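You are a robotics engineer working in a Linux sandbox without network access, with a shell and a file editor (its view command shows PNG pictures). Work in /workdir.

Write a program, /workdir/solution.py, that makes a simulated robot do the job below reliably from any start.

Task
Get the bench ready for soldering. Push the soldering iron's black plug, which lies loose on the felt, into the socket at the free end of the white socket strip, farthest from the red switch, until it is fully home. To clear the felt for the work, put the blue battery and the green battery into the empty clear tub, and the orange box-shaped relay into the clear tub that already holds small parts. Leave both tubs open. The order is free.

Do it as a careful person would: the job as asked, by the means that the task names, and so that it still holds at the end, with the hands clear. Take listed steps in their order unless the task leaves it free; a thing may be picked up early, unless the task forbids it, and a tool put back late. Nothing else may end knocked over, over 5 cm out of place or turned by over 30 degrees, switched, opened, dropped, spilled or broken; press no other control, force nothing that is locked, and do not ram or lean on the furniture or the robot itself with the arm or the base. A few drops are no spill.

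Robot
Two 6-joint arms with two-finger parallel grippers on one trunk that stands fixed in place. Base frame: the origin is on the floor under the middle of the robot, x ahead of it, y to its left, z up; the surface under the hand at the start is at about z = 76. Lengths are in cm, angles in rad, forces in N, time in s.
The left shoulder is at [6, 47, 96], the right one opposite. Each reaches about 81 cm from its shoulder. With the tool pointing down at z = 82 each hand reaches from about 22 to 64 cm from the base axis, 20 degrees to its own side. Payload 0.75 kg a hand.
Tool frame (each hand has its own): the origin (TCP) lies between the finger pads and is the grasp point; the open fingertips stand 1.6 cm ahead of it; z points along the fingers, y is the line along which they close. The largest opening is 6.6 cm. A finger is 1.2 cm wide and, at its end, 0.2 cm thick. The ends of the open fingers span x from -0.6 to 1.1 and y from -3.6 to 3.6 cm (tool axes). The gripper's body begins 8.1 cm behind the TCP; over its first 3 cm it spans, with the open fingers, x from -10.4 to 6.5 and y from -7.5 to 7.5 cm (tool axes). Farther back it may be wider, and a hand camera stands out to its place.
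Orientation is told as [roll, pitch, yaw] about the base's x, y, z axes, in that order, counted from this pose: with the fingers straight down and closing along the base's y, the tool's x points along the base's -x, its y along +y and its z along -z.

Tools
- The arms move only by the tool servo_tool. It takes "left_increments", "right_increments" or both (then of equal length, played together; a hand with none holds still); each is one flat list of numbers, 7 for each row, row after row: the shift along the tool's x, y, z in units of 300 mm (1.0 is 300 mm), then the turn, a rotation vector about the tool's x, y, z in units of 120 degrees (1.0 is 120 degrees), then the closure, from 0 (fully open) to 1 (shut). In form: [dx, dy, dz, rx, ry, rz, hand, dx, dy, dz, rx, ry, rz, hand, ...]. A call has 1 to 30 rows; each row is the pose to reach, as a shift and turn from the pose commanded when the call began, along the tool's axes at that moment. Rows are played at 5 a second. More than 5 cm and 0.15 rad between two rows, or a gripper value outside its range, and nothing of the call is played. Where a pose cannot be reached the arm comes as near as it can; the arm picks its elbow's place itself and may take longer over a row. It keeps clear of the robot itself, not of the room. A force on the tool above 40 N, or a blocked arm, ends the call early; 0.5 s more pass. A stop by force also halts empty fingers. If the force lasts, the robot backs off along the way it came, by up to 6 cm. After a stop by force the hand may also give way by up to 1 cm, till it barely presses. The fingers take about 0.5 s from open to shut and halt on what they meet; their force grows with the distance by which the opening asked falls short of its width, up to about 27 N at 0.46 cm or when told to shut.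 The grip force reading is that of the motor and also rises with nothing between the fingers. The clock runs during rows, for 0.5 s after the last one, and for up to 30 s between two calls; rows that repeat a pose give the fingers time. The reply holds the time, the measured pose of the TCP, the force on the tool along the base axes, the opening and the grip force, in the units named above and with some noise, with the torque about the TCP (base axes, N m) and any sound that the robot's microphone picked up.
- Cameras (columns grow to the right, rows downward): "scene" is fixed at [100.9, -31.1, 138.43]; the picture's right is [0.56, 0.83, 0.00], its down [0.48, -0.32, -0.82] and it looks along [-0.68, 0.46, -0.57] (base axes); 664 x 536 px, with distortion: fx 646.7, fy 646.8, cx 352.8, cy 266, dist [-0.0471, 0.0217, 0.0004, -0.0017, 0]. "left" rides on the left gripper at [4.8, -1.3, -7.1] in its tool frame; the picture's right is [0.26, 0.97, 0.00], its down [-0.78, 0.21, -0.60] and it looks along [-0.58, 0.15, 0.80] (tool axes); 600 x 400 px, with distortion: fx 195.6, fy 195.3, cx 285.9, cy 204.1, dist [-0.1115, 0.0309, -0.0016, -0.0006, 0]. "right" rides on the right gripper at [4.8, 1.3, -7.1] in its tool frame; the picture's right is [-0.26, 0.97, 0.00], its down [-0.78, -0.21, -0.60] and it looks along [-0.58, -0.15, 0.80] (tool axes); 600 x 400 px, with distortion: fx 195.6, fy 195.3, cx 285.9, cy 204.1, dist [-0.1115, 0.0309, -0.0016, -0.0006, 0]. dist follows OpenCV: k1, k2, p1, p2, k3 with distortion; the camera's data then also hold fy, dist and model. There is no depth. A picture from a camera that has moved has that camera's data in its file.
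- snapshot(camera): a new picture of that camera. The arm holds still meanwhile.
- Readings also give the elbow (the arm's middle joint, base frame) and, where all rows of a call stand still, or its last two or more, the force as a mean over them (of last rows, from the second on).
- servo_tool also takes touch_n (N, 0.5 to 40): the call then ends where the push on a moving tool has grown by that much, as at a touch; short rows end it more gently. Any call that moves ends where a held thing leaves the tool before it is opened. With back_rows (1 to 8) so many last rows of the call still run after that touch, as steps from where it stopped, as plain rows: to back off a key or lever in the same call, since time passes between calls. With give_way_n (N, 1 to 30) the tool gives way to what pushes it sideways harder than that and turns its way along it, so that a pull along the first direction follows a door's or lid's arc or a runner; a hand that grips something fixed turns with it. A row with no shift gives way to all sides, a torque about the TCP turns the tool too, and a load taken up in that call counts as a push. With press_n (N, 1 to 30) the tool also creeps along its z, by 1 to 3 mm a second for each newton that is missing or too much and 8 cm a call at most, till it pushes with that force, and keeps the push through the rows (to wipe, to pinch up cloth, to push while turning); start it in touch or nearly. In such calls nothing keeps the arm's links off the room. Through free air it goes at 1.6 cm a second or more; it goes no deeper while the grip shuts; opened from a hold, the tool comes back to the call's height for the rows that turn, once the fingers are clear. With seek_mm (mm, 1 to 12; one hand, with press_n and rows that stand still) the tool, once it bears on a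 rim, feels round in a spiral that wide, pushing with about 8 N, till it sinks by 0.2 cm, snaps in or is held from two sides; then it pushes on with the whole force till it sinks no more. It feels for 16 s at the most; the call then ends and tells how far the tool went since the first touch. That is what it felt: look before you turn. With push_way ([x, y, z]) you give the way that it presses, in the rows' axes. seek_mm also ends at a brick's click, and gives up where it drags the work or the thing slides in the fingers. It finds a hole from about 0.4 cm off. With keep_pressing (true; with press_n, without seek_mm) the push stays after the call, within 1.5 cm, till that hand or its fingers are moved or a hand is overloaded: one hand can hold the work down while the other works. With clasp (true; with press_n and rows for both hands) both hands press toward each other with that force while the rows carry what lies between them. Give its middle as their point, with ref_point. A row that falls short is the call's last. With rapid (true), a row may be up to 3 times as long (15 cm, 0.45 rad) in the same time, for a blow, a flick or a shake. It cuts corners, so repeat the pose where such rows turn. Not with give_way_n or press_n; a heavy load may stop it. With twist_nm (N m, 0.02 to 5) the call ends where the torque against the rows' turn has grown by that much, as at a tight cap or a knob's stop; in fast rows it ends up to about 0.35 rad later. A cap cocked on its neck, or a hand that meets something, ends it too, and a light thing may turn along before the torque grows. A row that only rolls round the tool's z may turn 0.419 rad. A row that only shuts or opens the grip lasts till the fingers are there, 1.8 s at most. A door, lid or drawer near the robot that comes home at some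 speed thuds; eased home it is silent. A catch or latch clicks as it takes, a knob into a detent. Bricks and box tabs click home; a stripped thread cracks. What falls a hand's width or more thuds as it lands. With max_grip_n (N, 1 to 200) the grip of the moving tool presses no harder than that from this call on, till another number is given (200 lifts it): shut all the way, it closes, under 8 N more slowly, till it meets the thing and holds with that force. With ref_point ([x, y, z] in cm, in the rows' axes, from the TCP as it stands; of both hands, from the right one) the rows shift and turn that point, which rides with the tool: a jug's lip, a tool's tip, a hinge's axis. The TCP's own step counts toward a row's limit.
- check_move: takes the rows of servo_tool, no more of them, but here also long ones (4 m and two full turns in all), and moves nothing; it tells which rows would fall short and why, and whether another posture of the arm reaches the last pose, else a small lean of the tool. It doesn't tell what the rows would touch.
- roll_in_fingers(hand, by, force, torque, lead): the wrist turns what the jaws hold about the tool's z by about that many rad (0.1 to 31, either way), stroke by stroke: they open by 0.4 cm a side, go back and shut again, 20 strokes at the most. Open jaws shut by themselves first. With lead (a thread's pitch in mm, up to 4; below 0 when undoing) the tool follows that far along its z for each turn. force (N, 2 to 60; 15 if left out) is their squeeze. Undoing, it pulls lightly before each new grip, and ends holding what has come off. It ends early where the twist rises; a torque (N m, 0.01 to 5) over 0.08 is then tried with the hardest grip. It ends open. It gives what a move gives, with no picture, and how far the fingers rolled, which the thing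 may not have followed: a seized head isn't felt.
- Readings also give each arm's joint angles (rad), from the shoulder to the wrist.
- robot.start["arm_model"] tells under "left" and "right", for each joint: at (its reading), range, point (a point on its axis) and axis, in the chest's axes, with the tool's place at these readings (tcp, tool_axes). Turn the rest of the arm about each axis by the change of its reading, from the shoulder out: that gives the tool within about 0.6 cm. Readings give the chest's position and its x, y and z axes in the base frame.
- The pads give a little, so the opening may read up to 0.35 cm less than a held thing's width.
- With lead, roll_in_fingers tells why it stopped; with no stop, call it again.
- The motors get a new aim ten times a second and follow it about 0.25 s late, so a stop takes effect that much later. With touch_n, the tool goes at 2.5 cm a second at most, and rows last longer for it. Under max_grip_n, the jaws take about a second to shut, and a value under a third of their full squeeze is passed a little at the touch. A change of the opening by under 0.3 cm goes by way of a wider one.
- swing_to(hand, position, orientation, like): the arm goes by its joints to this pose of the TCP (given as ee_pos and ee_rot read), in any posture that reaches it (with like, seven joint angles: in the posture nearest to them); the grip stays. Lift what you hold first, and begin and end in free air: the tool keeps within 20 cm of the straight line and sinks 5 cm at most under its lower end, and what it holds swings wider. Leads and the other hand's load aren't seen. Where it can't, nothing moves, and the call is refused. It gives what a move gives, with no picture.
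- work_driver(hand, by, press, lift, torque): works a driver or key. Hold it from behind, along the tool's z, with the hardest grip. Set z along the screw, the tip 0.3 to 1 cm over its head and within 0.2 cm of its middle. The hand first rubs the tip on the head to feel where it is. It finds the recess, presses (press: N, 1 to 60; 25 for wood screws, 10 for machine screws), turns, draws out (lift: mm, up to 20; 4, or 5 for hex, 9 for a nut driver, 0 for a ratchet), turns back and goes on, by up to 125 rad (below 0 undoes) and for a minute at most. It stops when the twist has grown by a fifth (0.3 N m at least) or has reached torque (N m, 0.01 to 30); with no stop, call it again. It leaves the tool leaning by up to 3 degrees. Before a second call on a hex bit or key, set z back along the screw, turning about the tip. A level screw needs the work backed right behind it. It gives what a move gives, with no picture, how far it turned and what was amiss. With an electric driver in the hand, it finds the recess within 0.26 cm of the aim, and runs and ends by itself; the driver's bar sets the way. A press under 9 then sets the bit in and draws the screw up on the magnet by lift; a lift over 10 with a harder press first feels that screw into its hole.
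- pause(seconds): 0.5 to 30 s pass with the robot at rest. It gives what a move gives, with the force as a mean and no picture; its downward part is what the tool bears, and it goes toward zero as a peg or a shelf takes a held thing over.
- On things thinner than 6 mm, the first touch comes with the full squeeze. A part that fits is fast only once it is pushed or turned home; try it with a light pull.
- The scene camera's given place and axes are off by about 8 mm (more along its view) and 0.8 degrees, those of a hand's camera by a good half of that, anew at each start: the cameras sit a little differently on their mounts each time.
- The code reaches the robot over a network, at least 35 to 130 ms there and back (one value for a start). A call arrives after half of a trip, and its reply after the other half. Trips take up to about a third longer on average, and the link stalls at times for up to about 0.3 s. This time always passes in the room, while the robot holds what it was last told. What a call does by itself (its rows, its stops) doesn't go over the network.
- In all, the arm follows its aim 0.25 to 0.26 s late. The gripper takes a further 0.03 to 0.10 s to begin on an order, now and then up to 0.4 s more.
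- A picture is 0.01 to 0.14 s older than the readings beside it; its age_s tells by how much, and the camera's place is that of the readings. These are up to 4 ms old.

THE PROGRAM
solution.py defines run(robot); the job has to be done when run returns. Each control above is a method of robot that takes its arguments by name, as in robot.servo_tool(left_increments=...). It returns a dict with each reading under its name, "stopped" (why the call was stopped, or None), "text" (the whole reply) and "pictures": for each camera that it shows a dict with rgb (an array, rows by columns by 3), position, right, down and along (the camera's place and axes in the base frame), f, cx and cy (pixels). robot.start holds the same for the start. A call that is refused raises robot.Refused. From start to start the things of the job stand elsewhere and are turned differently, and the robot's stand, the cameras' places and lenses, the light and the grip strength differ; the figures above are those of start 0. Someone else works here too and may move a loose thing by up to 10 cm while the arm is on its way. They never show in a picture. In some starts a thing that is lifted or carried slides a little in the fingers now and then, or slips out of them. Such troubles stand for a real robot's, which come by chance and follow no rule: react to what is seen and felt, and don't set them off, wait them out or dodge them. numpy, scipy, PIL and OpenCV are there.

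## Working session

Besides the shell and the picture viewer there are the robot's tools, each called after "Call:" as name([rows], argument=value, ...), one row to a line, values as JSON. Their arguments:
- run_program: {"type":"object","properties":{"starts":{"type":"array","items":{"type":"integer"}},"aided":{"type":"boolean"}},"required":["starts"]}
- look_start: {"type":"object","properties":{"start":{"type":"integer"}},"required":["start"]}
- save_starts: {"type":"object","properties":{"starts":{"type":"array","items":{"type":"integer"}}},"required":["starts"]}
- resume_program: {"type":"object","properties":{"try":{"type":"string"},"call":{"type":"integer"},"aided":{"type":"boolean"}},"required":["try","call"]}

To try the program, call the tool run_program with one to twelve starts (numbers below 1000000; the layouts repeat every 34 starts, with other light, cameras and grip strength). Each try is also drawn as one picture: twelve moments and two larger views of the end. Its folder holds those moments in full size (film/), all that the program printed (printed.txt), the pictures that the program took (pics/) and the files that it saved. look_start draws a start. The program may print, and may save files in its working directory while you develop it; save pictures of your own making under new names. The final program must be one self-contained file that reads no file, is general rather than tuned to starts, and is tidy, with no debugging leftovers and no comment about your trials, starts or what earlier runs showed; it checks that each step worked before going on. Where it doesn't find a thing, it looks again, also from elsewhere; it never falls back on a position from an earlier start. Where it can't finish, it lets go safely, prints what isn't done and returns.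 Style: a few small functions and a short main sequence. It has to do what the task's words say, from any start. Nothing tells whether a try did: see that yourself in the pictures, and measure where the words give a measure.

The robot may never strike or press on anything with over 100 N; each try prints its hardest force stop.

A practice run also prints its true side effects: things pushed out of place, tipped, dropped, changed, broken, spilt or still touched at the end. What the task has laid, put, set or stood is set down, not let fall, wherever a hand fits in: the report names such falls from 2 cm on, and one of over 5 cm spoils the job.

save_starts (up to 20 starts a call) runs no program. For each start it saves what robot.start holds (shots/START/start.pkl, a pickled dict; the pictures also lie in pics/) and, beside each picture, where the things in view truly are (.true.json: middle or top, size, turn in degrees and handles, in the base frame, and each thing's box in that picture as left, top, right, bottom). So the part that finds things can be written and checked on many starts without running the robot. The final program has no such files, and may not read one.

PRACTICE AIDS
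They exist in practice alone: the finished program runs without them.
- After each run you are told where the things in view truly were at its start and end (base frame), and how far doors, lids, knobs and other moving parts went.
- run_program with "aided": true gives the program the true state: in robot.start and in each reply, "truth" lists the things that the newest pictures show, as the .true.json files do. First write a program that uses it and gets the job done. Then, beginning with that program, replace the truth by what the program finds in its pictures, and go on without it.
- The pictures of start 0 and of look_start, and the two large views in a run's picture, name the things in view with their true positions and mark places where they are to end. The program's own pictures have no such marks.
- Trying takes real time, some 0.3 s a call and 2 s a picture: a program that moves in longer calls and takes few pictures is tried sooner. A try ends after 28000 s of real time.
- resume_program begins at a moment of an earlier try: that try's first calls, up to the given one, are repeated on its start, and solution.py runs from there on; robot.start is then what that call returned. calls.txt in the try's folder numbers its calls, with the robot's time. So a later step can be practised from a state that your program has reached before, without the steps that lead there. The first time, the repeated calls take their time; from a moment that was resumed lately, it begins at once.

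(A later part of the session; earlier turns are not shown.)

```bash
cd /workdir && cat mk.sh && wc -l src/*.py && cat src/1_base.py
```

```text
#!/bin/sh
cd /workdir; if [ "$1" = final ]; then cat src/[1-8]*.py > solution.py; else cat src/[1-9]*.py > solution.py; fi; python -m py_compile solution.py && wc -l solution.py
  482 src/1_base.py
  244 src/2_find.py
  277 src/3_plan.py
  354 src/4_act.py
   71 src/9_dev.py
 1428 total
"""Gets the bench ready for soldering: batteries and relay into their tubs, the plug into its socket.

Each arm first calibrates itself on the felt's pattern. All things are then found with the hand
cameras, and looked at again just before they are touched. Lengths are in cm, poses 4 x 4 matrices.
"""
import itertools
from collections import namedtuple
from contextlib import contextmanager, suppress
from functools import lru_cache

import cv2
import numpy as np
from numpy.linalg import inv, norm
from scipy import ndimage
from scipy.optimize import minimize
from scipy.spatial.transform import Rotation

FELT = 76.0             # height of the bench
WHOLE_BENCH = ((26, -55), (72, 56))     # corners of the part of it that is within reach
TRAVEL = 86.0           # least height at which the hands travel
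OPEN = 6.6              # the grippers' largest opening
REACH = 56.5            # farthest the wrist goes from the shoulder


class Setback(Exception):
    """A step did not work; the chore may be tried again."""


# ---------------------------------------------------------------- geometry

def frame(position=(0, 0, 0), axes=np.eye(3)):
    pose = np.eye(4)
    pose[:3, :3], pose[:3, 3] = axes, position
    return pose


def turn(vector):
    return cv2.Rodrigues(np.asarray(vector, float))[0]


def turn_of(pose):
    return Rotation.from_matrix(pose[:3, :3]).as_rotvec()


def nudge(six):
    """The pose given by a shift and a rotation vector."""
    return frame(six[:3], turn(six[3:6]))


def carry(pose, points):
    return np.asarray(points, float) @ pose[:3, :3].T + pose[:3, 3]


def heading(degrees):
    return turn([0, 0, np.radians(degrees)])


def bearing(vector):
    return np.degrees(np.arctan2(vector[1], vector[0]))


def wrap(degrees):
    return (degrees + 180) % 360 - 180


def raised(pose, height):
    return frame((0, 0, height)) @ pose


def between(start, end, moved, turned=None):
    """The pose these shares of the way and of the turn from one pose to another."""
    rotation = turn_of(end @ inv(start)) * (moved if turned is None else turned)
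    return frame(start[:3, 3] + moved * (end - start)[:3, 3], turn(rotation) @ start[:3, :3])


def way(start, end, pace, angle, least=1):
    """Evenly spaced poses up to the end, no farther apart than the pace and the angle."""
    count = int(max(norm((end - start)[:3, 3]) / pace, norm(turn_of(end @ inv(start))) / angle, least - 1)) + 1
    return [between(start, end, step / count) for step in range(1, count + 1)]


def pointing(azimuth, lean, sideways=0):
    """Tool axes with the fingers down, their tips leaning toward the azimuth (degrees)."""
    return heading(azimuth) @ turn([0, -np.radians(lean), 0]) @ turn([np.radians(sideways), 0, 0]) @ np.diag([-1, 1, -1])


def circle(radius, height=0.0, count=48):
    angles = np.arange(count) * 2 * np.pi / count
    return np.c_[radius * np.cos(angles), radius * np.sin(angles), np.full(count, height)]


def grid(low, high, height, step):
    x, y = np.meshgrid(np.arange(low[0], high[0], step), np.arange(low[1], high[1], step), indexing="ij")
    return np.stack([x, y, np.full_like(x, height)], -1)


# ---------------------------------------------------------------- arms

class Chain:
    """An arm's kinematics."""
    JOINTS = [0, 1, 3, 4, 5, 6]

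    def __init__(self, start, side):
        model = start["arm_model"][side]
        chest = frame(start["chest position"], np.array(start["chest axes"]).T)
        self.rest = np.array(model["at"])[self.JOINTS]
        self.limits = np.array(model["range"])[self.JOINTS]
        self.points = carry(chest, model["point"])[self.JOINTS]
        axes = (np.array(model["axis"]) @ chest[:3, :3].T)[self.JOINTS]
        self.axes = axes / norm(axes, axis=1, keepdims=True)
        self.tool = chest @ frame(model["tcp"], Rotation.from_matrix(np.array(model["tool_axes"]).T).as_matrix())
        self.shoulder = self.points[1]
        self.wrist = carry(inv(self.tool), self.points[4])

    def forward(self, angles):
        """The tool's pose and its Jacobian."""
        pose, joints = np.eye(4), []
        for point, axis, angle in zip(self.points, self.axes, angles - self.rest):
            joints.append((carry(pose, point), pose[:3, :3] @ axis))
            rotation = turn(axis * angle)
            pose = pose @ frame(point - rotation @ point, rotation)
        pose = pose @ self.tool
        points, axes = np.array(joints).transpose(1, 0, 2)
        return pose, np.r_[np.cross(axes, pose[:3, 3] - points).T, axes.T]

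    def inverse(self, goal, angles):
        for _ in range(25):
            pose, jacobian = self.forward(angles)
            miss = np.r_[goal[:3, 3] - pose[:3, 3], turn_of(goal @ inv(pose))]
            step = np.linalg.lstsq(jacobian, miss, rcond=None)[0]
            angles = angles + step * min(1, 0.4 / (abs(step).max() + 1e-12))
            if abs(step).max() < 1e-4:
                break
        return angles

    def stretch(self, pose):
        """From the shoulder to the wrist, with the tool at this pose."""
        return carry(pose, self.wrist) - self.shoulder


class Arm:
    """An arm that moves to true poses, allowing for its joints' offsets, sag and friction."""
    # How far a command has to lead each joint, turning backward and forward, and how much more for each cm of lever.
    LEADS = np.radians([[-0.16, -0.42, -0.6, -0.12, -0.19, -0.18], [0.16, 0.19, 0.12, 0.12, 0.23, 0.18]])
    SAG = np.radians([[0, 0.045, 0, 0, 0.015, 0], [0, 0.012, 0, 0, 0.025, 0]])
    GIVE = np.array([0, 1 / 200, 1 / 550, 1 / 130, 1 / 130, 0]) / 100     # rad for each N cm

    def __init__(self, robot, side):
        self.robot, self.side, self.chain = robot, side, Chain(robot.start, side)
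        self.outward = 1 if side == "left" else -1
        self.errors = np.zeros(15)          # six joint offsets, six of the camera's mount, three of the shoulder's place
        self.opening, self.held = OPEN, None    # the opening asked for; the pose in the tool of what was last grasped
        self.read(robot.start)
        picture = robot.start["pictures"][side]
        axes = Rotation.from_matrix(np.array([picture[key] for key in ("right", "down", "along")]).T).as_matrix()
        self.mount = inv(self.pose) @ frame(picture["position"], axes)
        self.lens = Lens(picture)
        self.ways, self.bias = np.ones(6, int), np.zeros((2, 6))    # each joint's last direction; leads learnt
        self.command = self.chain.forward(self.angles - np.radians([0, 0.3, 0.35, 0, 0, 0]))[0]     # at rest it hangs a little

    def read(self, reply):
        axes = Rotation.from_euler("xyz", reply[self.side + "_ee_rot"]).as_matrix() @ np.diag([-1, 1, -1])
        guess = np.array(reply[self.side + "_joint angles"])[Chain.JOINTS]
        self.angles = self.chain.inverse(frame(reply[self.side + "_ee_pos"], axes), guess)
        self.width = reply[self.side + "_width"]

    def tool_at(self, angles, errors):
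        return frame(errors[12:]) @ self.chain.forward(angles + errors[:6])[0]

    def camera_at(self, angles, errors):
        return self.tool_at(angles, errors) @ self.mount @ nudge(errors[6:12])

    @property
    def pose(self):
        return self.tool_at(self.angles, self.errors)

    @property
    def holding(self):
        return self.opening == 0 and self.width > 0.45

    def angles_for(self, pose, near):
        return self.chain.inverse(frame(-self.errors[12:]) @ pose, near + self.errors[:6]) - self.errors[:6]

    def lead(self, angles):
        return self.ways.choose(self.LEADS + self.SAG * self.chain.forward(angles)[1][2] + self.bias)

    def within_reach(self, pose, reach=REACH):
        """The pose, drawn toward the shoulder as far as needed."""
        stretch = self.chain.stretch(pose)
        return frame(stretch * min(0, reach / norm(stretch) - 1)) @ pose

    def order(self, tool, **arguments):
        try:
            reply = getattr(self.robot, tool)(**arguments)
        except self.robot.Refused as refusal:
            raise Setback(f"the {self.side} arm's move was refused: {refusal}") from refusal
        self.read(reply)
        if reply["stopped"] or "out of reach" in reply["text"]:
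            self.command = self.chain.forward(self.angles)[0]
            raise Setback(f"the {self.side} arm stopped short: {reply['stopped'] or 'out of reach'}")

    def send(self, commands):
        """Plays commanded poses as rows of the tool."""
        path = [self.command]
        for pose in commands:
            path += way(path[-1], pose, 4, 0.12)
        for first in range(1, len(path), 28):
            batch = path[first:first + 28]
            steps = [inv(self.command) @ pose for pose in batch + batch[-1:]]
            rows = [[*step[:3, 3] / 30, *turn_of(step) / np.radians(120), 1 - self.opening / OPEN] for step in steps]
            self.order("servo_tool", **{self.side + "_increments": np.ravel(rows).tolist()})
            self.command = batch[-1]

    def move(self, goal, pace=2.0, push=None):
        """Moves straight to the goal. In free air, what it misses by is allowed for from then on.

        Where the hand may touch something, push is the force with which it is to bear down in the end."""
        waypoints, angles, commands = way(self.pose, goal, pace, 0.1, 1 + (push or 0) / 3), self.angles, []
        bend = -(push or 0) * self.GIVE * self.chain.forward(angles)[1][2] / len(waypoints)
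        for number, waypoint in enumerate(waypoints, 1):
            previous, angles = angles, self.angles_for(self.within_reach(waypoint, REACH + 1.5), angles)
            self.ways = np.where(abs(angles - previous) > 0.0005 / len(waypoints), angles > previous, self.ways)
            commands.append(self.chain.forward(angles + self.lead(angles) + number * bend)[0])
        self.send(commands)
        if push is None:
            gains = np.where([1 - self.ways, self.ways], 0.5, 0.2)
            self.bias = np.clip(self.bias + gains * np.clip(angles - self.angles, -0.015, 0.015), -0.04, 0.04)

    def settle(self, goal, tolerance=0.15, tries=5):
        for _ in range(tries):
            self.move(goal)
            if norm(self.pose[:3, 3] - goal[:3, 3]) < tolerance:
                break

    def rise(self, height):
        if self.pose[2, 3] < height - 0.8:
            self.move(self.within_reach(raised(self.pose, height - self.pose[2, 3])), pace=1.2)

    def travel(self, goal, height=TRAVEL):
        """Rises to the height, goes over to the goal without winding up the wrist, and down to it."""
        self.rise(height)
        over = self.within_reach(raised(goal, max(0, height - goal[2, 3])))
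        if abs(self.roll(over) - self.roll(self.pose)) > 150:
            middle = (over[:3, 3] + self.pose[:3, 3]) / 2
            self.move(self.within_reach(frame(middle, self.facing(middle))), pace=2.5)
        self.move(over, pace=2.5)
        if goal[2, 3] < height:
            self.move(self.within_reach(goal), pace=1.5)

    def roll(self, pose):
        """How far the hand is turned from facing away from the shoulder, in degrees."""
        return wrap(bearing(pose[:3, 1]) - 90 - bearing(self.chain.stretch(pose)))

    def facing(self, point, swing=0):
        """Tool axes with which the arm comfortably gets to a point."""
        out = point[:2] - self.chain.shoulder[:2]
        return pointing(bearing(out) + swing, np.clip((norm(out) - 52) * 1.6, 0, 30))

    def grip(self, opening):
        self.opening = opening
        self.send([self.command] * 4)

    def look(self):
        return View(self, self.robot.snapshot(camera=self.side)["pictures"][self.side]["rgb"])

    def look_at(self, point, axes, distance):
        """Takes a picture with the point in the part that the fingers leave free."""
        distance = max(distance, (TRAVEL - point[2] + 3 * axes[2, 0]) / -axes[2, 2])
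        self.travel(frame(point - distance * axes[:, 2] - 3 * axes[:, 0], axes))
        return self.look()

    def look_over(self, pose, distance, swings, spread=0.0):
        """Takes pictures with the hand swung by these angles, and moved aside by spread (cm) for each degree."""
        ways = [(swing, self.facing(pose[:3, 3], swing)) for swing in swings]
        return [self.look_at(pose[:3, 3] - swing * spread * axes[:, 1], axes, distance) for swing, axes in ways]

    def unwind(self):
        """Brings a wrist that has straightened or flipped over back into its usual posture."""
        if abs(self.angles[3]) > 1.4 or self.angles[4] < 0.2:
            self.rise(TRAVEL + 10)
            place = [35, 22 * self.outward, 105]
            self.order("swing_to", hand=self.side, position=place, orientation=[0, 0, 0],
                       like=self.robot.start[self.side + "_joint angles"])
            self.command = frame(place, pointing(0, 0))

    def park(self):
        self.travel(frame((28, 37 * self.outward, 104), pointing(0, 0)))


# ---------------------------------------------------------------- pictures

class Lens:
    def __init__(self, picture):
        self.focal, self.centre = np.array([picture["f"], picture["fy"]]), np.array([picture["cx"], picture["cy"]])
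        self.distortion = np.array(picture["dist"], float)
        matrix = np.r_[np.c_[np.diag(self.focal), self.centre], [[0, 0, 1]]]
        pixels = grid((0, 0), picture["rgb"].shape, 0, 1.0)[..., 1::-1]
        slopes = cv2.undistortPointsIter(pixels.reshape(-1, 1, 2), matrix, self.distortion, None, None, (3, 30, 1e-4))
        self.slopes = slopes.reshape(pixels.shape).astype(np.float32)

    def pixels(self, points):
        """Pixels of points given in the camera's frame; far outside for points out of its sight."""
        ahead = points[..., 2] > 0.4 * norm(points, axis=-1)
        x, y = (points[..., k] / np.where(ahead, points[..., 2], 1e9) for k in (0, 1))
        k1, k2, p1, p2, k3 = self.distortion
        square = x * x + y * y
        gain = 1 + square * (k1 + square * (k2 + square * k3))
        bent = np.stack([x * gain + 2 * p1 * x * y + p2 * (square + 2 * x * x),
                         y * gain + 2 * p2 * x * y + p1 * (square + 2 * y * y)], -1)
        return np.where(ahead[..., None], bent * self.focal + self.centre, -99)

    def covered_by(self, points):
        """The pixels covered by the convex hull of points given in the camera's frame."""
        corners = cv2.convexHull((points[:, :2] / np.maximum(points[:, 2:], 0.2)).astype(np.float32))[:, 0]
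        covered = np.ones(self.slopes.shape[:2], bool)
        for corner, edge in zip(corners, np.roll(corners, -1, 0) - corners):
            covered &= (self.slopes[..., 0] - corner[0]) * edge[1] <= (self.slopes[..., 1] - corner[1]) * edge[0]
        return covered


FINGER_PARTS = (    # corners of two convex parts of a finger; tool axes, y from the pad's face
    [(0.86, 0, 1.6), (-0.6, 0, 1.6), (0.86, 0.2, 1.6), (-0.6, 0.2, 1.6),
     (0.4, 0, -5.5), (-1.2, 0, -5.5), (2.03, 2.18, -3.5), (-1.1, 2.18, -3.5)],
    [(2.3, 0.3, -4.1), (-1.2, 0.3, -4.1), (2.3, 3.3, -3.8), (-2.3, 3.3, -3.8),
     (3.3, 0.3, -6.9), (-1.2, 0.3, -7.5), (3.3, 3.3, -6.9), (-2.3, 3.3, -7.5)])


def colour_layers(rgb):
    """What each pixel may show, as pictures by name."""
    smooth = cv2.GaussianBlur(rgb.astype(np.float32), (0, 0), 0.8)
    red, green, blue = smooth.transpose(2, 0, 1)
    hue, saturation, value = cv2.cvtColor(smooth, cv2.COLOR_RGB2HSV).transpose(2, 0, 1)
    reddish = (abs(wrap(hue)) < 16) & (saturation > 0.33) & (value > 35)
    level = np.median(value[reddish]) if reddish.any() else 140
    return {"felt": reddish & (value > 0.3 * level),
            "blue": (abs(hue - 212) < 25) & (saturation > 0.3) & (value > 0.15 * level),
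            "green": (abs(hue - 115) < 45) & (saturation > 0.25) & (value > 0.15 * level),
            "orange": (abs(hue - 38) < 19) & (saturation > 0.15) & (value > 0.55 * level),
            "dark": (value < 0.6 * level) & (red - green < 0.16 * level),
            "black": (value < 0.6 * level) & (red - green < 0.16 * level) & (np.maximum(green, blue) - red < 0.12 * level),
            "white": (saturation < 0.25) & (value > 0.7 * level),
            "clear": green < 0.82 * red,
            "veil": np.float16((blue + 5) / (red + 5)),
            "light": np.float16(np.log((red + 10) / level)),
            "red": np.float16(rgb[..., 0] / level)}


class View:
    """A hand camera's picture, with the joint angles at which it was taken."""

    def __init__(self, arm, rgb):
        self.arm, self.angles, self.layers = arm, arm.angles, colour_layers(rgb)
        self.pose = arm.camera_at(self.angles, arm.errors)
        self.tool = arm.pose
        to_camera = inv(self.pose) @ self.tool
        hidden = np.zeros(rgb.shape[:2], bool)
        for part, side in itertools.product(FINGER_PARTS, (1, -1)):
            hidden |= arm.lens.covered_by(carry(to_camera, np.add(part, (0, arm.width / 2, 0)) * (1, side, 1)))
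        self.hidden = ndimage.binary_dilation(hidden, iterations=3)

    @lru_cache(maxsize=12)
    def layer(self, name):
        return np.where(self.hidden, np.float32(np.nan), self.layers[name].astype(np.float32))

    def pixels(self, points):
        return self.arm.lens.pixels(carry(inv(self.pose), points))

    def at_pixels(self, layer, pixels):
        return ndimage.map_coordinates(self.layer(layer), [pixels[..., 1], pixels[..., 0]], order=1, cval=np.nan)

    def at(self, layer, points):
        """The layer's values at these points of the room; nan where they are not seen."""
        return self.at_pixels(layer, self.pixels(points))


def seen_mean(values, axis=None, least=1):
    count = np.isfinite(values).sum(axis)
    return np.where(count >= least, np.nansum(values, axis) / np.maximum(count, 1), np.nan)


def votes(views, layer, points):
    """The layer's mean at these points; views count the more, the steeper they look down on them."""
    total = weights = 0
    for view in views:
        values, rays = view.at(layer, points), view.pose[:3, 3] - points
        weight = np.isfinite(values) * (rays[..., 2] / norm(rays, axis=-1)) ** 4
        total, weights = total + weight * np.nan_to_num(values), weights + weight
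    return np.where(weights > 0.06, total / np.maximum(weights, 0.06), np.nan)


# ---------------------------------------------------------------- calibration

SURVEY = (  # the point looked at (y toward the arm's own side), distance, azimuth, lean
    ((34, 22), 24, 0, -5), ((48, 24), 26, 0, 5), ((60, 28), 24, 0, 25), ((60, 10), 22, -30, 30),
    ((48, 0), 24, -35, 18), ((36, 4), 22, -30, 8), ((45, 5), 15, -75, 30), ((43, 8), 13, -110, 10),
    ((42, 10), 14, -50, 0), ((45, 8), 13, -20, 30), ((43, 12), 14, 55, 20))
USUAL_ERRORS = np.array([0.02, 0.015, 0.015, 0.04, 0.03, 0.03] + [0.3] * 3 + [0.008] * 3 + [0.2] * 3)


def survey(arm):
    """Pictures of the arm's half of the bench, from many postures."""
    middle = 0 if arm.side == "left" else -8
    return [arm.look_at(np.array([x, middle + y * arm.outward, FELT]), pointing(azimuth * arm.outward, lean), distance)
            for (x, y), distance, azimuth, lean in SURVEY]


def felt_pattern(view, points, half, margin):
    """The felt's stains and specks at a grid of points, and where a patch of them is mostly plain felt."""
    plain = (view.at("felt", points) > 0.99).astype(np.uint8)
    plain = cv2.erode(plain, np.ones((5, 5))).astype(np.float32)
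    light = np.nan_to_num(view.at("light", points)) * plain
    fine, coarse = (cv2.GaussianBlur(light, (0, 0), blur) / (cv2.GaussianBlur(plain, (0, 0), blur) + 1e-6) for blur in (1, 5))
    usable = cv2.blur(plain, (2 * half, 2 * half)) * plain > 0.7
    return np.pad(np.clip(fine - coarse, -0.08, 0.08) * plain, margin), np.pad(usable, margin)


def peak_of(scores):
    """Where a map of correlations has a distinct peak, from its middle; else None."""
    row, column = np.unravel_index(scores.argmax(), scores.shape)
    if scores[row, column] < 0.6 or min(row, column) == 0 or max(row, column) == len(scores) - 1:
        return None
    (a, b, c), (d, e, f), (g, h, i) = scores[row - 1:row + 2, column - 1:column + 2]
    bend = np.array([[b + h - 2 * e, (a + i - c - g) / 4], [(a + i - c - g) / 4, d + f - 2 * e]])
    if np.linalg.eigvalsh(bend)[1] > -0.02:
        return None
    return np.array([row, column]) - len(scores) // 2 - np.linalg.solve(bend, [(h - b) / 2, (f - d) / 2])


def match_felt(views, step, search, half=14):
    """Spots of the felt seen in two views: the views' numbers, and the ray of each."""
    points, margin = grid(*WHOLE_BENCH, FELT, step), half + search
    patterns, usable = zip(*(felt_pattern(view, points, half, margin) for view in views))
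    pairs, rays = [], []
    for i, j in itertools.combinations(range(len(views)), 2):
        spots = cv2.goodFeaturesToTrack(patterns[i], 40, 0.02, 11, mask=np.uint8(usable[i] & usable[j]), blockSize=9)
        for column, row in [] if spots is None else spots[:, 0].astype(int):
            patch, around = (patterns[k][row - size:row + size + 1, column - size:column + size + 1]
                             for k, size in ((i, half), (j, margin)))
            shift = peak_of(cv2.matchTemplate(around, patch, cv2.TM_CCOEFF_NORMED))
            if shift is not None:
                spot = points[row - margin, column - margin]
                pairs.append((i, j))
                rays.append((carry(inv(views[i].pose), spot), carry(inv(views[j].pose), spot + [*shift * step, 0])))
    return np.array(pairs), np.array(rays)


def robust_fit(misses, values, usual, rounds=10):
    """Brings the misses (in units of their noise) near zero, with values of about the usual size."""
    for number in range(rounds):
        miss = misses(values)
        slopes = np.array([misses(values + change) - miss for change in np.diag(usual) * 1e-3]).T * 1e3
        weights = 1 / (1 + (miss / max(1, 4 - number / 2)) ** 2)
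        values = values - usual * np.linalg.solve(slopes.T * weights @ slopes + np.eye(len(usual)),
                                                  slopes.T * weights @ miss + values / usual)
    return values, misses(values)


def calibrate(arms, views):
    """Finds the arms' errors, as those with which all views agree about the felt."""
    errors = np.zeros(len(arms) * len(USUAL_ERRORS))

    def poses_with(errors):
        shares = dict(zip(arms, np.split(errors, len(arms))))
        return np.array([view.arm.camera_at(view.angles, shares[view.arm]) for view in views])

    def misses(errors):
        poses = poses_with(errors)[pairs]
        along = np.einsum("nkij,nkj->nki", poses[..., :3, :3], rays)
        spots = poses[..., :2, 3] + along[..., :2] * (FELT - poses[..., 2:3, 3]) / along[..., 2:]
        return (spots[:, 0] - spots[:, 1]).ravel() / noise

    for step, search, noise in ((0.3, 22, 0.8), (0.2, 10, 0.25), (0.12, 4, 0.08)):
        pairs, rays = match_felt(views, step, search)
        if len(pairs) < 120:
            raise Setback("too little of the felt's pattern is seen")
        errors, miss = robust_fit(misses, errors, np.tile(USUAL_ERRORS, len(arms)))
        for view, pose in zip(views, poses_with(errors)):
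            view.pose = pose
    if np.median(abs(miss)) > 1:
        raise Setback("the pictures of the felt do not agree")
    for arm, share in zip(arms, np.split(errors, len(arms))):
        arm.errors = share
```

```bash
cd /workdir && cat src/2_find.py
```

```text
# ---------------------------------------------------------------- finding things

Part = namedtuple("Part", "name colour size round tub")
PARTS = {"relay": Part("relay", "orange", (2.9, 2.55, 2.0), False, "parts tub"),
         "blue battery": Part("blue battery", "blue", (5.0, 1.4, 1.4), True, "empty tub"),
         "green battery": Part("green battery", "green", (5.0, 1.4, 1.4), True, "empty tub")}
TUBS = {"parts tub": 5.2, "empty tub": 4.9}     # the outer radius of the rim
TUB_RIM, TUB_FOOT, TUB_HEIGHT = 4.9, 3.5, 5.45
PLATE, PITCH, RING = 4.0, 8.8, 2.475    # the sockets' height, their spacing, the ring round each
PIN, PLUG_TOP, SLEEVE = 1.7, 4.2, 3.1   # heights above the pins' tips


def around(pose, radius):
    return pose[:2, 3] - radius, pose[:2, 3] + radius


def disc(radius):
    return cv2.getStructuringElement(cv2.MORPH_ELLIPSE, (2 * round(radius) + 1,) * 2)


def patches(mask, points):
    """For each patch of a mask on a grid: its pose (x along its length), length, width and area."""
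    labels, count = ndimage.label(mask)
    step = points[1, 0, 0] - points[0, 0, 0]
    for label in range(1, count + 1):
        cells = points[labels == label]
        middle, sides, angle = cv2.minAreaRect(cells[:, :2].astype(np.float32))
        pose = frame((*middle, cells[0, 2]), heading(angle + 90 * (sides[0] < sides[1])))
        yield pose, max(sides) + step, min(sides) + step, len(cells) * step ** 2


def find_part(part, views, region):
    """The pose of the patch that has the part's colour and size and lies apart from other things."""
    length, width, height = part.size
    points = grid(*region, FELT + height / 2, 0.12)
    mask = np.uint8(votes(views, part.colour, points) > 0.55)
    mask = cv2.morphologyEx(cv2.morphologyEx(mask, cv2.MORPH_CLOSE, disc(1)), cv2.MORPH_OPEN, disc(3))
    best, least = None, 0.85
    for pose, long, wide, area in patches(mask, points):
        dark = seen_mean(votes(views, "dark", carry(pose, circle(1.0) * (length / 2 + 1, width / 2 + 1, 0))))
        misfit = 0.6 * (abs(long - 1.05 * length) + abs(wide - 1.05 * width)) + 1 - area / (long * wide) + dark
        if misfit < least:
            best, least = pose, misfit
    return best


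def find_tub(name, views, region, places):
    """The pose of the named tub, whose wall lies like a pale veil over the felt.

    The parts tub has black parts in it; the other has none, or is told by standing apart from it."""
    radius, step = TUBS[name], 0.2
    others = [places[other][:2, 3] for other in TUBS if other != name and other in places]
    points = grid(region[0] - np.float64(6), region[1] + np.float64(6), FELT + TUB_HEIGHT, step)
    veil, clear = votes(views, "veil", points), votes(views, "clear", points)
    total = count = 0
    for way in circle(1 / step, count=36)[:, :2]:
        wall, rim, outside, backed = (ndimage.shift(layer, -np.round(way * (radius + out)), order=0, cval=np.nan)
                                      for layer, out in ((clear, -1.0), (veil, -0.3), (veil, 0.4), (clear, 0.4)))
        rise = np.clip((rim - outside) / 0.15, -1, 1) * wall * backed
        total, count = total + np.nan_to_num(rise), count + np.where(np.isfinite(rise), backed, 0)
    score = ndimage.gaussian_filter(total / np.maximum(count, 24), 1)
    inner = ((points[..., :2] > region[0]) & (points[..., :2] < region[1])).all(-1)
    peaks = (score == ndimage.maximum_filter(score, int(8 / step))) & (score > 0.45) & inner
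    for x, y, _ in points[peaks][np.argsort(-score[peaks])]:
        floor = np.concatenate([circle(radius, FELT + 1.3) for radius in (1.2, 2.2, 3.0)]) + (x, y, 0)
        filled = seen_mean(votes(views, "black", floor)) > 0.15
        if all(norm(other - (x, y)) > 7 for other in others) and (filled if name == "parts tub" else others or not filled):
            return frame((x, y, FELT))
    return None


def lies_in(part, tub, views):
    """Does a patch of the part's colour and of much of its size show within the tub?"""
    areas = [0]
    for height in np.arange(0.7, 4.5, 0.7):
        points = grid(*around(tub, TUB_RIM), FELT + height, 0.15)
        mask = (votes(views, part.colour, points) > 0.6) & (from_tub(tub, points) < -0.3)
        areas += [area for _, _, _, area in patches(cv2.morphologyEx(np.uint8(mask), cv2.MORPH_OPEN, disc(2)), points)]
    return max(areas) > 0.55 * part.size[0] * part.size[1]


def find_strip(views):
    """The rough pose of the socket farthest from the switch; its y points along the strip."""
    points = grid(*WHOLE_BENCH, FELT + PLATE, 0.25)
    white = np.uint8(votes(views, "white", points) > 0.6)
    solid = ndimage.binary_fill_holes(cv2.morphologyEx(white, cv2.MORPH_CLOSE, disc(5)))
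    solid = cv2.morphologyEx(np.uint8(solid), cv2.MORPH_OPEN, disc(10))
    red = points[(votes(views, "felt", points) > 0.5) & (cv2.erode(solid, disc(4)) > 0)]
    for pose, length, width, area in patches(solid, points):
        switch = carry(inv(pose), red)
        switch = switch[(abs(switch[:, 0]) < length / 2) & (abs(switch[:, 1]) < width / 2), 0]
        if length > 3.4 * PITCH and 7.5 < width < 13 and len(switch) > 10:
            socket = pose @ frame(axes=heading(-90 if np.median(switch) > 0 else 90)) @ frame((0, 5.3 - length / 2, 0))
            return frame((1.5, 0, 0)) @ socket      # the patch includes the strip's near wall
    return None


def find_socket(views, guess):
    """The socket's exact pose, from the thin rings round it and its neighbour; None if they don't show."""
    lines = [np.clip(cv2.morphologyEx(np.nan_to_num(view.layer("light")), cv2.MORPH_BLACKHAT, disc(3)), 0, 0.25)
             * (np.nan_to_num(view.layer("white")) > 0) for view in views]
    lines = [cv2.GaussianBlur(line, (0, 0), 0.8) for line in lines]
    rings = np.r_[circle(RING, count=90), circle(RING, count=90) + (0, PITCH, 0)]

    def pose_of(values):
        return guess @ frame(values[:3], heading(values[3]))

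    def faintness(values):
        pixels = [view.pixels(carry(pose_of(values), rings)) for view in views]
        return -np.mean([ndimage.map_coordinates(line, spots.T[::-1], order=1) for line, spots in zip(lines, pixels)])

    shifts = np.arange(-1.6, 1.7, 0.2)
    start = min(itertools.product(shifts, shifts, (-0.2, 0.2), (-3, -1, 1, 3)), key=faintness)
    simplex = start + np.r_[np.zeros((1, 4)), np.diag([0.1, 0.1, 0.1, 1])]
    fit = minimize(faintness, start, method="Nelder-Mead", options={"initial_simplex": simplex, "xatol": 0.003})
    beside = np.mean([faintness(fit.x + (x, y, 0, 0)) for x, y, _ in circle(0.5, count=8)])
    return pose_of(fit.x) if fit.fun < 1.8 * beside else None


# The plug's frame: the origin between the pins' tips, z up its axis, x along the cord's sleeve.
PLUG_PROFILE = ((1.73, 1.61), (1.74, 2.0), (1.68, 2.5), (1.58, 3.13), (1.46, 3.64), (1.1, 4.15))
PLUG_MIDDLE = frame((0, 0, 2.8))
PLUG_BODY = np.concatenate([circle(radius, height) for radius, height in PLUG_PROFILE])
PLUG_FACE = circle(*PLUG_PROFILE[-1], 36)
PLUG_SLEEVE = np.concatenate([circle(0.47, along, 16)[:, ::-1] for along in (1.4, 3.3)]) + (0, 0, SLEEVE)
SLEEVE_AXIS = np.linspace((2, 0, SLEEVE), (3.8, 0, SLEEVE), 12)


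def plug_outline(view, pose):
    """Points on the plug's edges in this view (plug frame), and the way from dark to bright at each."""
    shapes = [view.pixels(carry(pose, part)).astype(np.float32) for part in (PLUG_BODY, PLUG_SLEEVE)]
    face, sight = view.pixels(carry(pose, PLUG_FACE)), carry(inv(pose), view.pose[:3, 3]) - PLUG_FACE
    sight /= norm(sight, axis=1, keepdims=True)
    face_shines = 0 < sight[:, 2].mean() < 0.55
    against_body = ((sight * (PLUG_FACE * (1, 1, 0) + (0, 0, 1))).sum(1) > 0.4) & (sight[:, 2] > 0)
    points, ways = list(PLUG_FACE[against_body]), list((np.roll(face, -1, 0) - np.roll(face, 1, 0))[against_body])
    for part, pixels, other in zip((PLUG_BODY, PLUG_SLEEVE), shapes, shapes[::-1]):
        order, other = cv2.convexHull(pixels, returnPoints=False)[:, 0], cv2.convexHull(other)
        lengths = np.r_[0, np.cumsum(norm(pixels[np.roll(order, -1)] - pixels[order], axis=1))]
        for distance in np.arange(0, lengths[-1], 2.0):
            edge = np.searchsorted(lengths, distance, "right") - 1
            a, b = order[edge], order[(edge + 1) % len(order)]
            share, along = (distance - lengths[edge]) / (lengths[edge + 1] - lengths[edge]), pixels[b] - pixels[a]
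            point = part[a] + share * (part[b] - part[a])
            no_edge = point[0] > PLUG_SLEEVE[:, 0].max() - 0.05 or face_shines and point[2] > PLUG_FACE[0, 2] - 0.05
            if not no_edge and cv2.pointPolygonTest(other, (pixels[a] + share * along).tolist(), True) < -2:
                points.append(point)
                ways.append(along)
    normals = np.reshape(ways, (-1, 2))[:, ::-1] * (1, -1)
    return np.reshape(points, (-1, 3)), normals / (norm(normals, axis=1, keepdims=True) + 1e-9)


def plug_edges(view, pose, search):
    """The outline's points, their directions, and the pixels nearby where dark gives way to bright."""
    points, normals = plug_outline(view, pose)
    pixels, offsets = view.pixels(carry(pose, points)), np.arange(-search - 2, search + 2.1, 0.25)
    red = view.at_pixels("red", pixels[:, None] + offsets[:, None] * normals[:, None])
    seen = np.isfinite(red).all(1)
    points, normals, pixels, red = points[seen], normals[seen], pixels[seen], red[seen]
    rise = np.where(red[:, :-16] < 0.6, ndimage.gaussian_filter1d(red, 3, order=1)[:, 8:-8] * 4, 0)
    steepest = rise.argmax(1)[:, None] if len(rise) else np.zeros((0, 1), int)
    weights = np.maximum(rise - 0.6 * rise.max(1, keepdims=True), 0) * (abs(np.arange(rise.shape[1]) - steepest) < 7)
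    edges = pixels + normals * (weights @ offsets[8:-8] / (weights.sum(1) + 1e-9))[:, None]
    return points, normals, np.where(rise.max(1, keepdims=True) > 0.03, edges, np.nan)


def fit_plug(views, guess, slack=(1.0, 0.3, 0.3), searches=(6, 4, 2.5, 2)):
    """Fits the plug's outline to the pictures, within a slack (shift, tilt, twist) of the guess.

    Returns its pose and the share of the outline that lies on an edge."""
    values, usual = np.zeros(6), np.repeat(slack, (3, 2, 1))

    def pose_of(values):
        return guess @ PLUG_MIDDLE @ nudge(values) @ inv(PLUG_MIDDLE)

    def misses(values):
        return np.concatenate([np.nan_to_num(((view.pixels(carry(pose_of(values), points)) - edges) * normals).sum(1), nan=9)
                               for view, (points, normals, edges) in zip(views, found)]) / 0.7

    for search in searches:
        found = [plug_edges(view, pose_of(values), search) for view in views]
        values, miss = robust_fit(misses, values, usual, rounds=7)
    return pose_of(values), (abs(miss) < 1.2).sum() / max(len(miss), 25)


def dark_spots(views, region):
    """The middles of dark lumps of the plug's size, the likeliest first."""
    step, core, near, wide = 0.2, disc(7), disc(14), disc(19)
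    points = np.array([grid(*region, FELT + height, step) for height in np.arange(1.8, 7.5, 0.8)])
    ring = wide - np.pad(near, 5)
    kernel = np.pad(core, 12) / core.sum() - 1.5 * ring / ring.sum()
    score = np.array([cv2.filter2D(np.nan_to_num(votes(views, "dark", level)), -1, kernel) for level in points])
    peaks = (score == ndimage.maximum_filter(score, (15, 21, 21), mode="constant")) & (score > 0.3)
    peaks[:, [0, -1]] = peaks[:, :, [0, -1]] = False
    return points[peaks][np.argsort(-score[peaks])]


def sleeve_shows(views, poses):
    """For each pose of the plug: how far its sleeve, where the body does not hide it, lies on dark pixels (-1 to 1)."""
    points = np.array([carry(pose, np.r_[PLUG_MIDDLE[None, :3, 3], SLEEVE_AXIS]) for pose in poses])
    total = 0
    for view in views:
        rays = points - view.pose[:3, 3]
        free = norm(np.cross(rays[:, :1], rays[:, 1:]), axis=-1) > 1.8 * norm(rays[:, 1:], axis=-1)
        total += np.mean(np.nan_to_num(2 * view.at("dark", points[:, 1:]) - 1) * free, 1)
    return total / len(views)


def best_twist(views, pose, middle):
    """The pose, turned about the z of the given frame until the sleeve shows best."""
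    poses = [middle @ frame(axes=heading(yaw)) @ inv(middle) @ pose for yaw in range(0, 360, 8)]
    return poses[np.argmax(ndimage.gaussian_filter1d(sleeve_shows(views, poses), 1, mode="wrap"))]


def plug_guesses(views, spot, pitches, rolls):
    for pitch in pitches:
        pose = best_twist(views, frame(spot, turn([0, np.radians(pitch), 0])) @ inv(PLUG_MIDDLE), frame(spot))
        yield from (pose @ PLUG_MIDDLE @ nudge([0, 0, 0, np.radians(roll), 0, 0]) @ inv(PLUG_MIDDLE) for roll in rolls)


def best_plug(views, guesses):
    """The plug's pose fitted from the best of the guesses, and how much it looks like the plug."""
    poses, shares = zip(*(fit_plug(views, guess) for guess in guesses))
    dark = seen_mean(votes(views, "dark", np.array([carry(pose, PLUG_BODY[::7] * (0.85, 0.85, 1)) for pose in poses])), 1)
    scores = shares * np.nan_to_num(dark) + 0.3 * sleeve_shows(views, poses) - 0.15 * (1 - np.array(poses)[:, 2, 2])
    return poses[np.argmax(scores)], max(scores)


def find_plug(views, region, bench):
    """The loose plug's pose, standing or fallen over; None if nothing has its outline."""
    other_plug = carry(bench.places["socket"], (0, 2 * PITCH, 1))
    spots = [spot for spot in dark_spots(views, region) if norm(spot - other_plug) > 3.5 and not bench.tub_round(frame(spot))][:4]
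    best, most = None, 0.5
    for (pitches, rolls), spot in itertools.product((((0,), (0,)), ((-70, -35, 0, 35), range(-135, 181, 45))), spots):
        nearest = sorted(views, key=lambda view: norm(view.pose[:3, 3] - spot) + 99 * np.isnan(view.at("dark", [spot])[0]))[:4]
        pose, score = best_plug(nearest, plug_guesses(nearest, spot, pitches, rolls))
        pose, score = best_plug(nearest, [pose, best_twist(nearest, pose, pose)])
        if score > most:
            best, most = pose, score
        if most > 0.8:
            break
    return best
```

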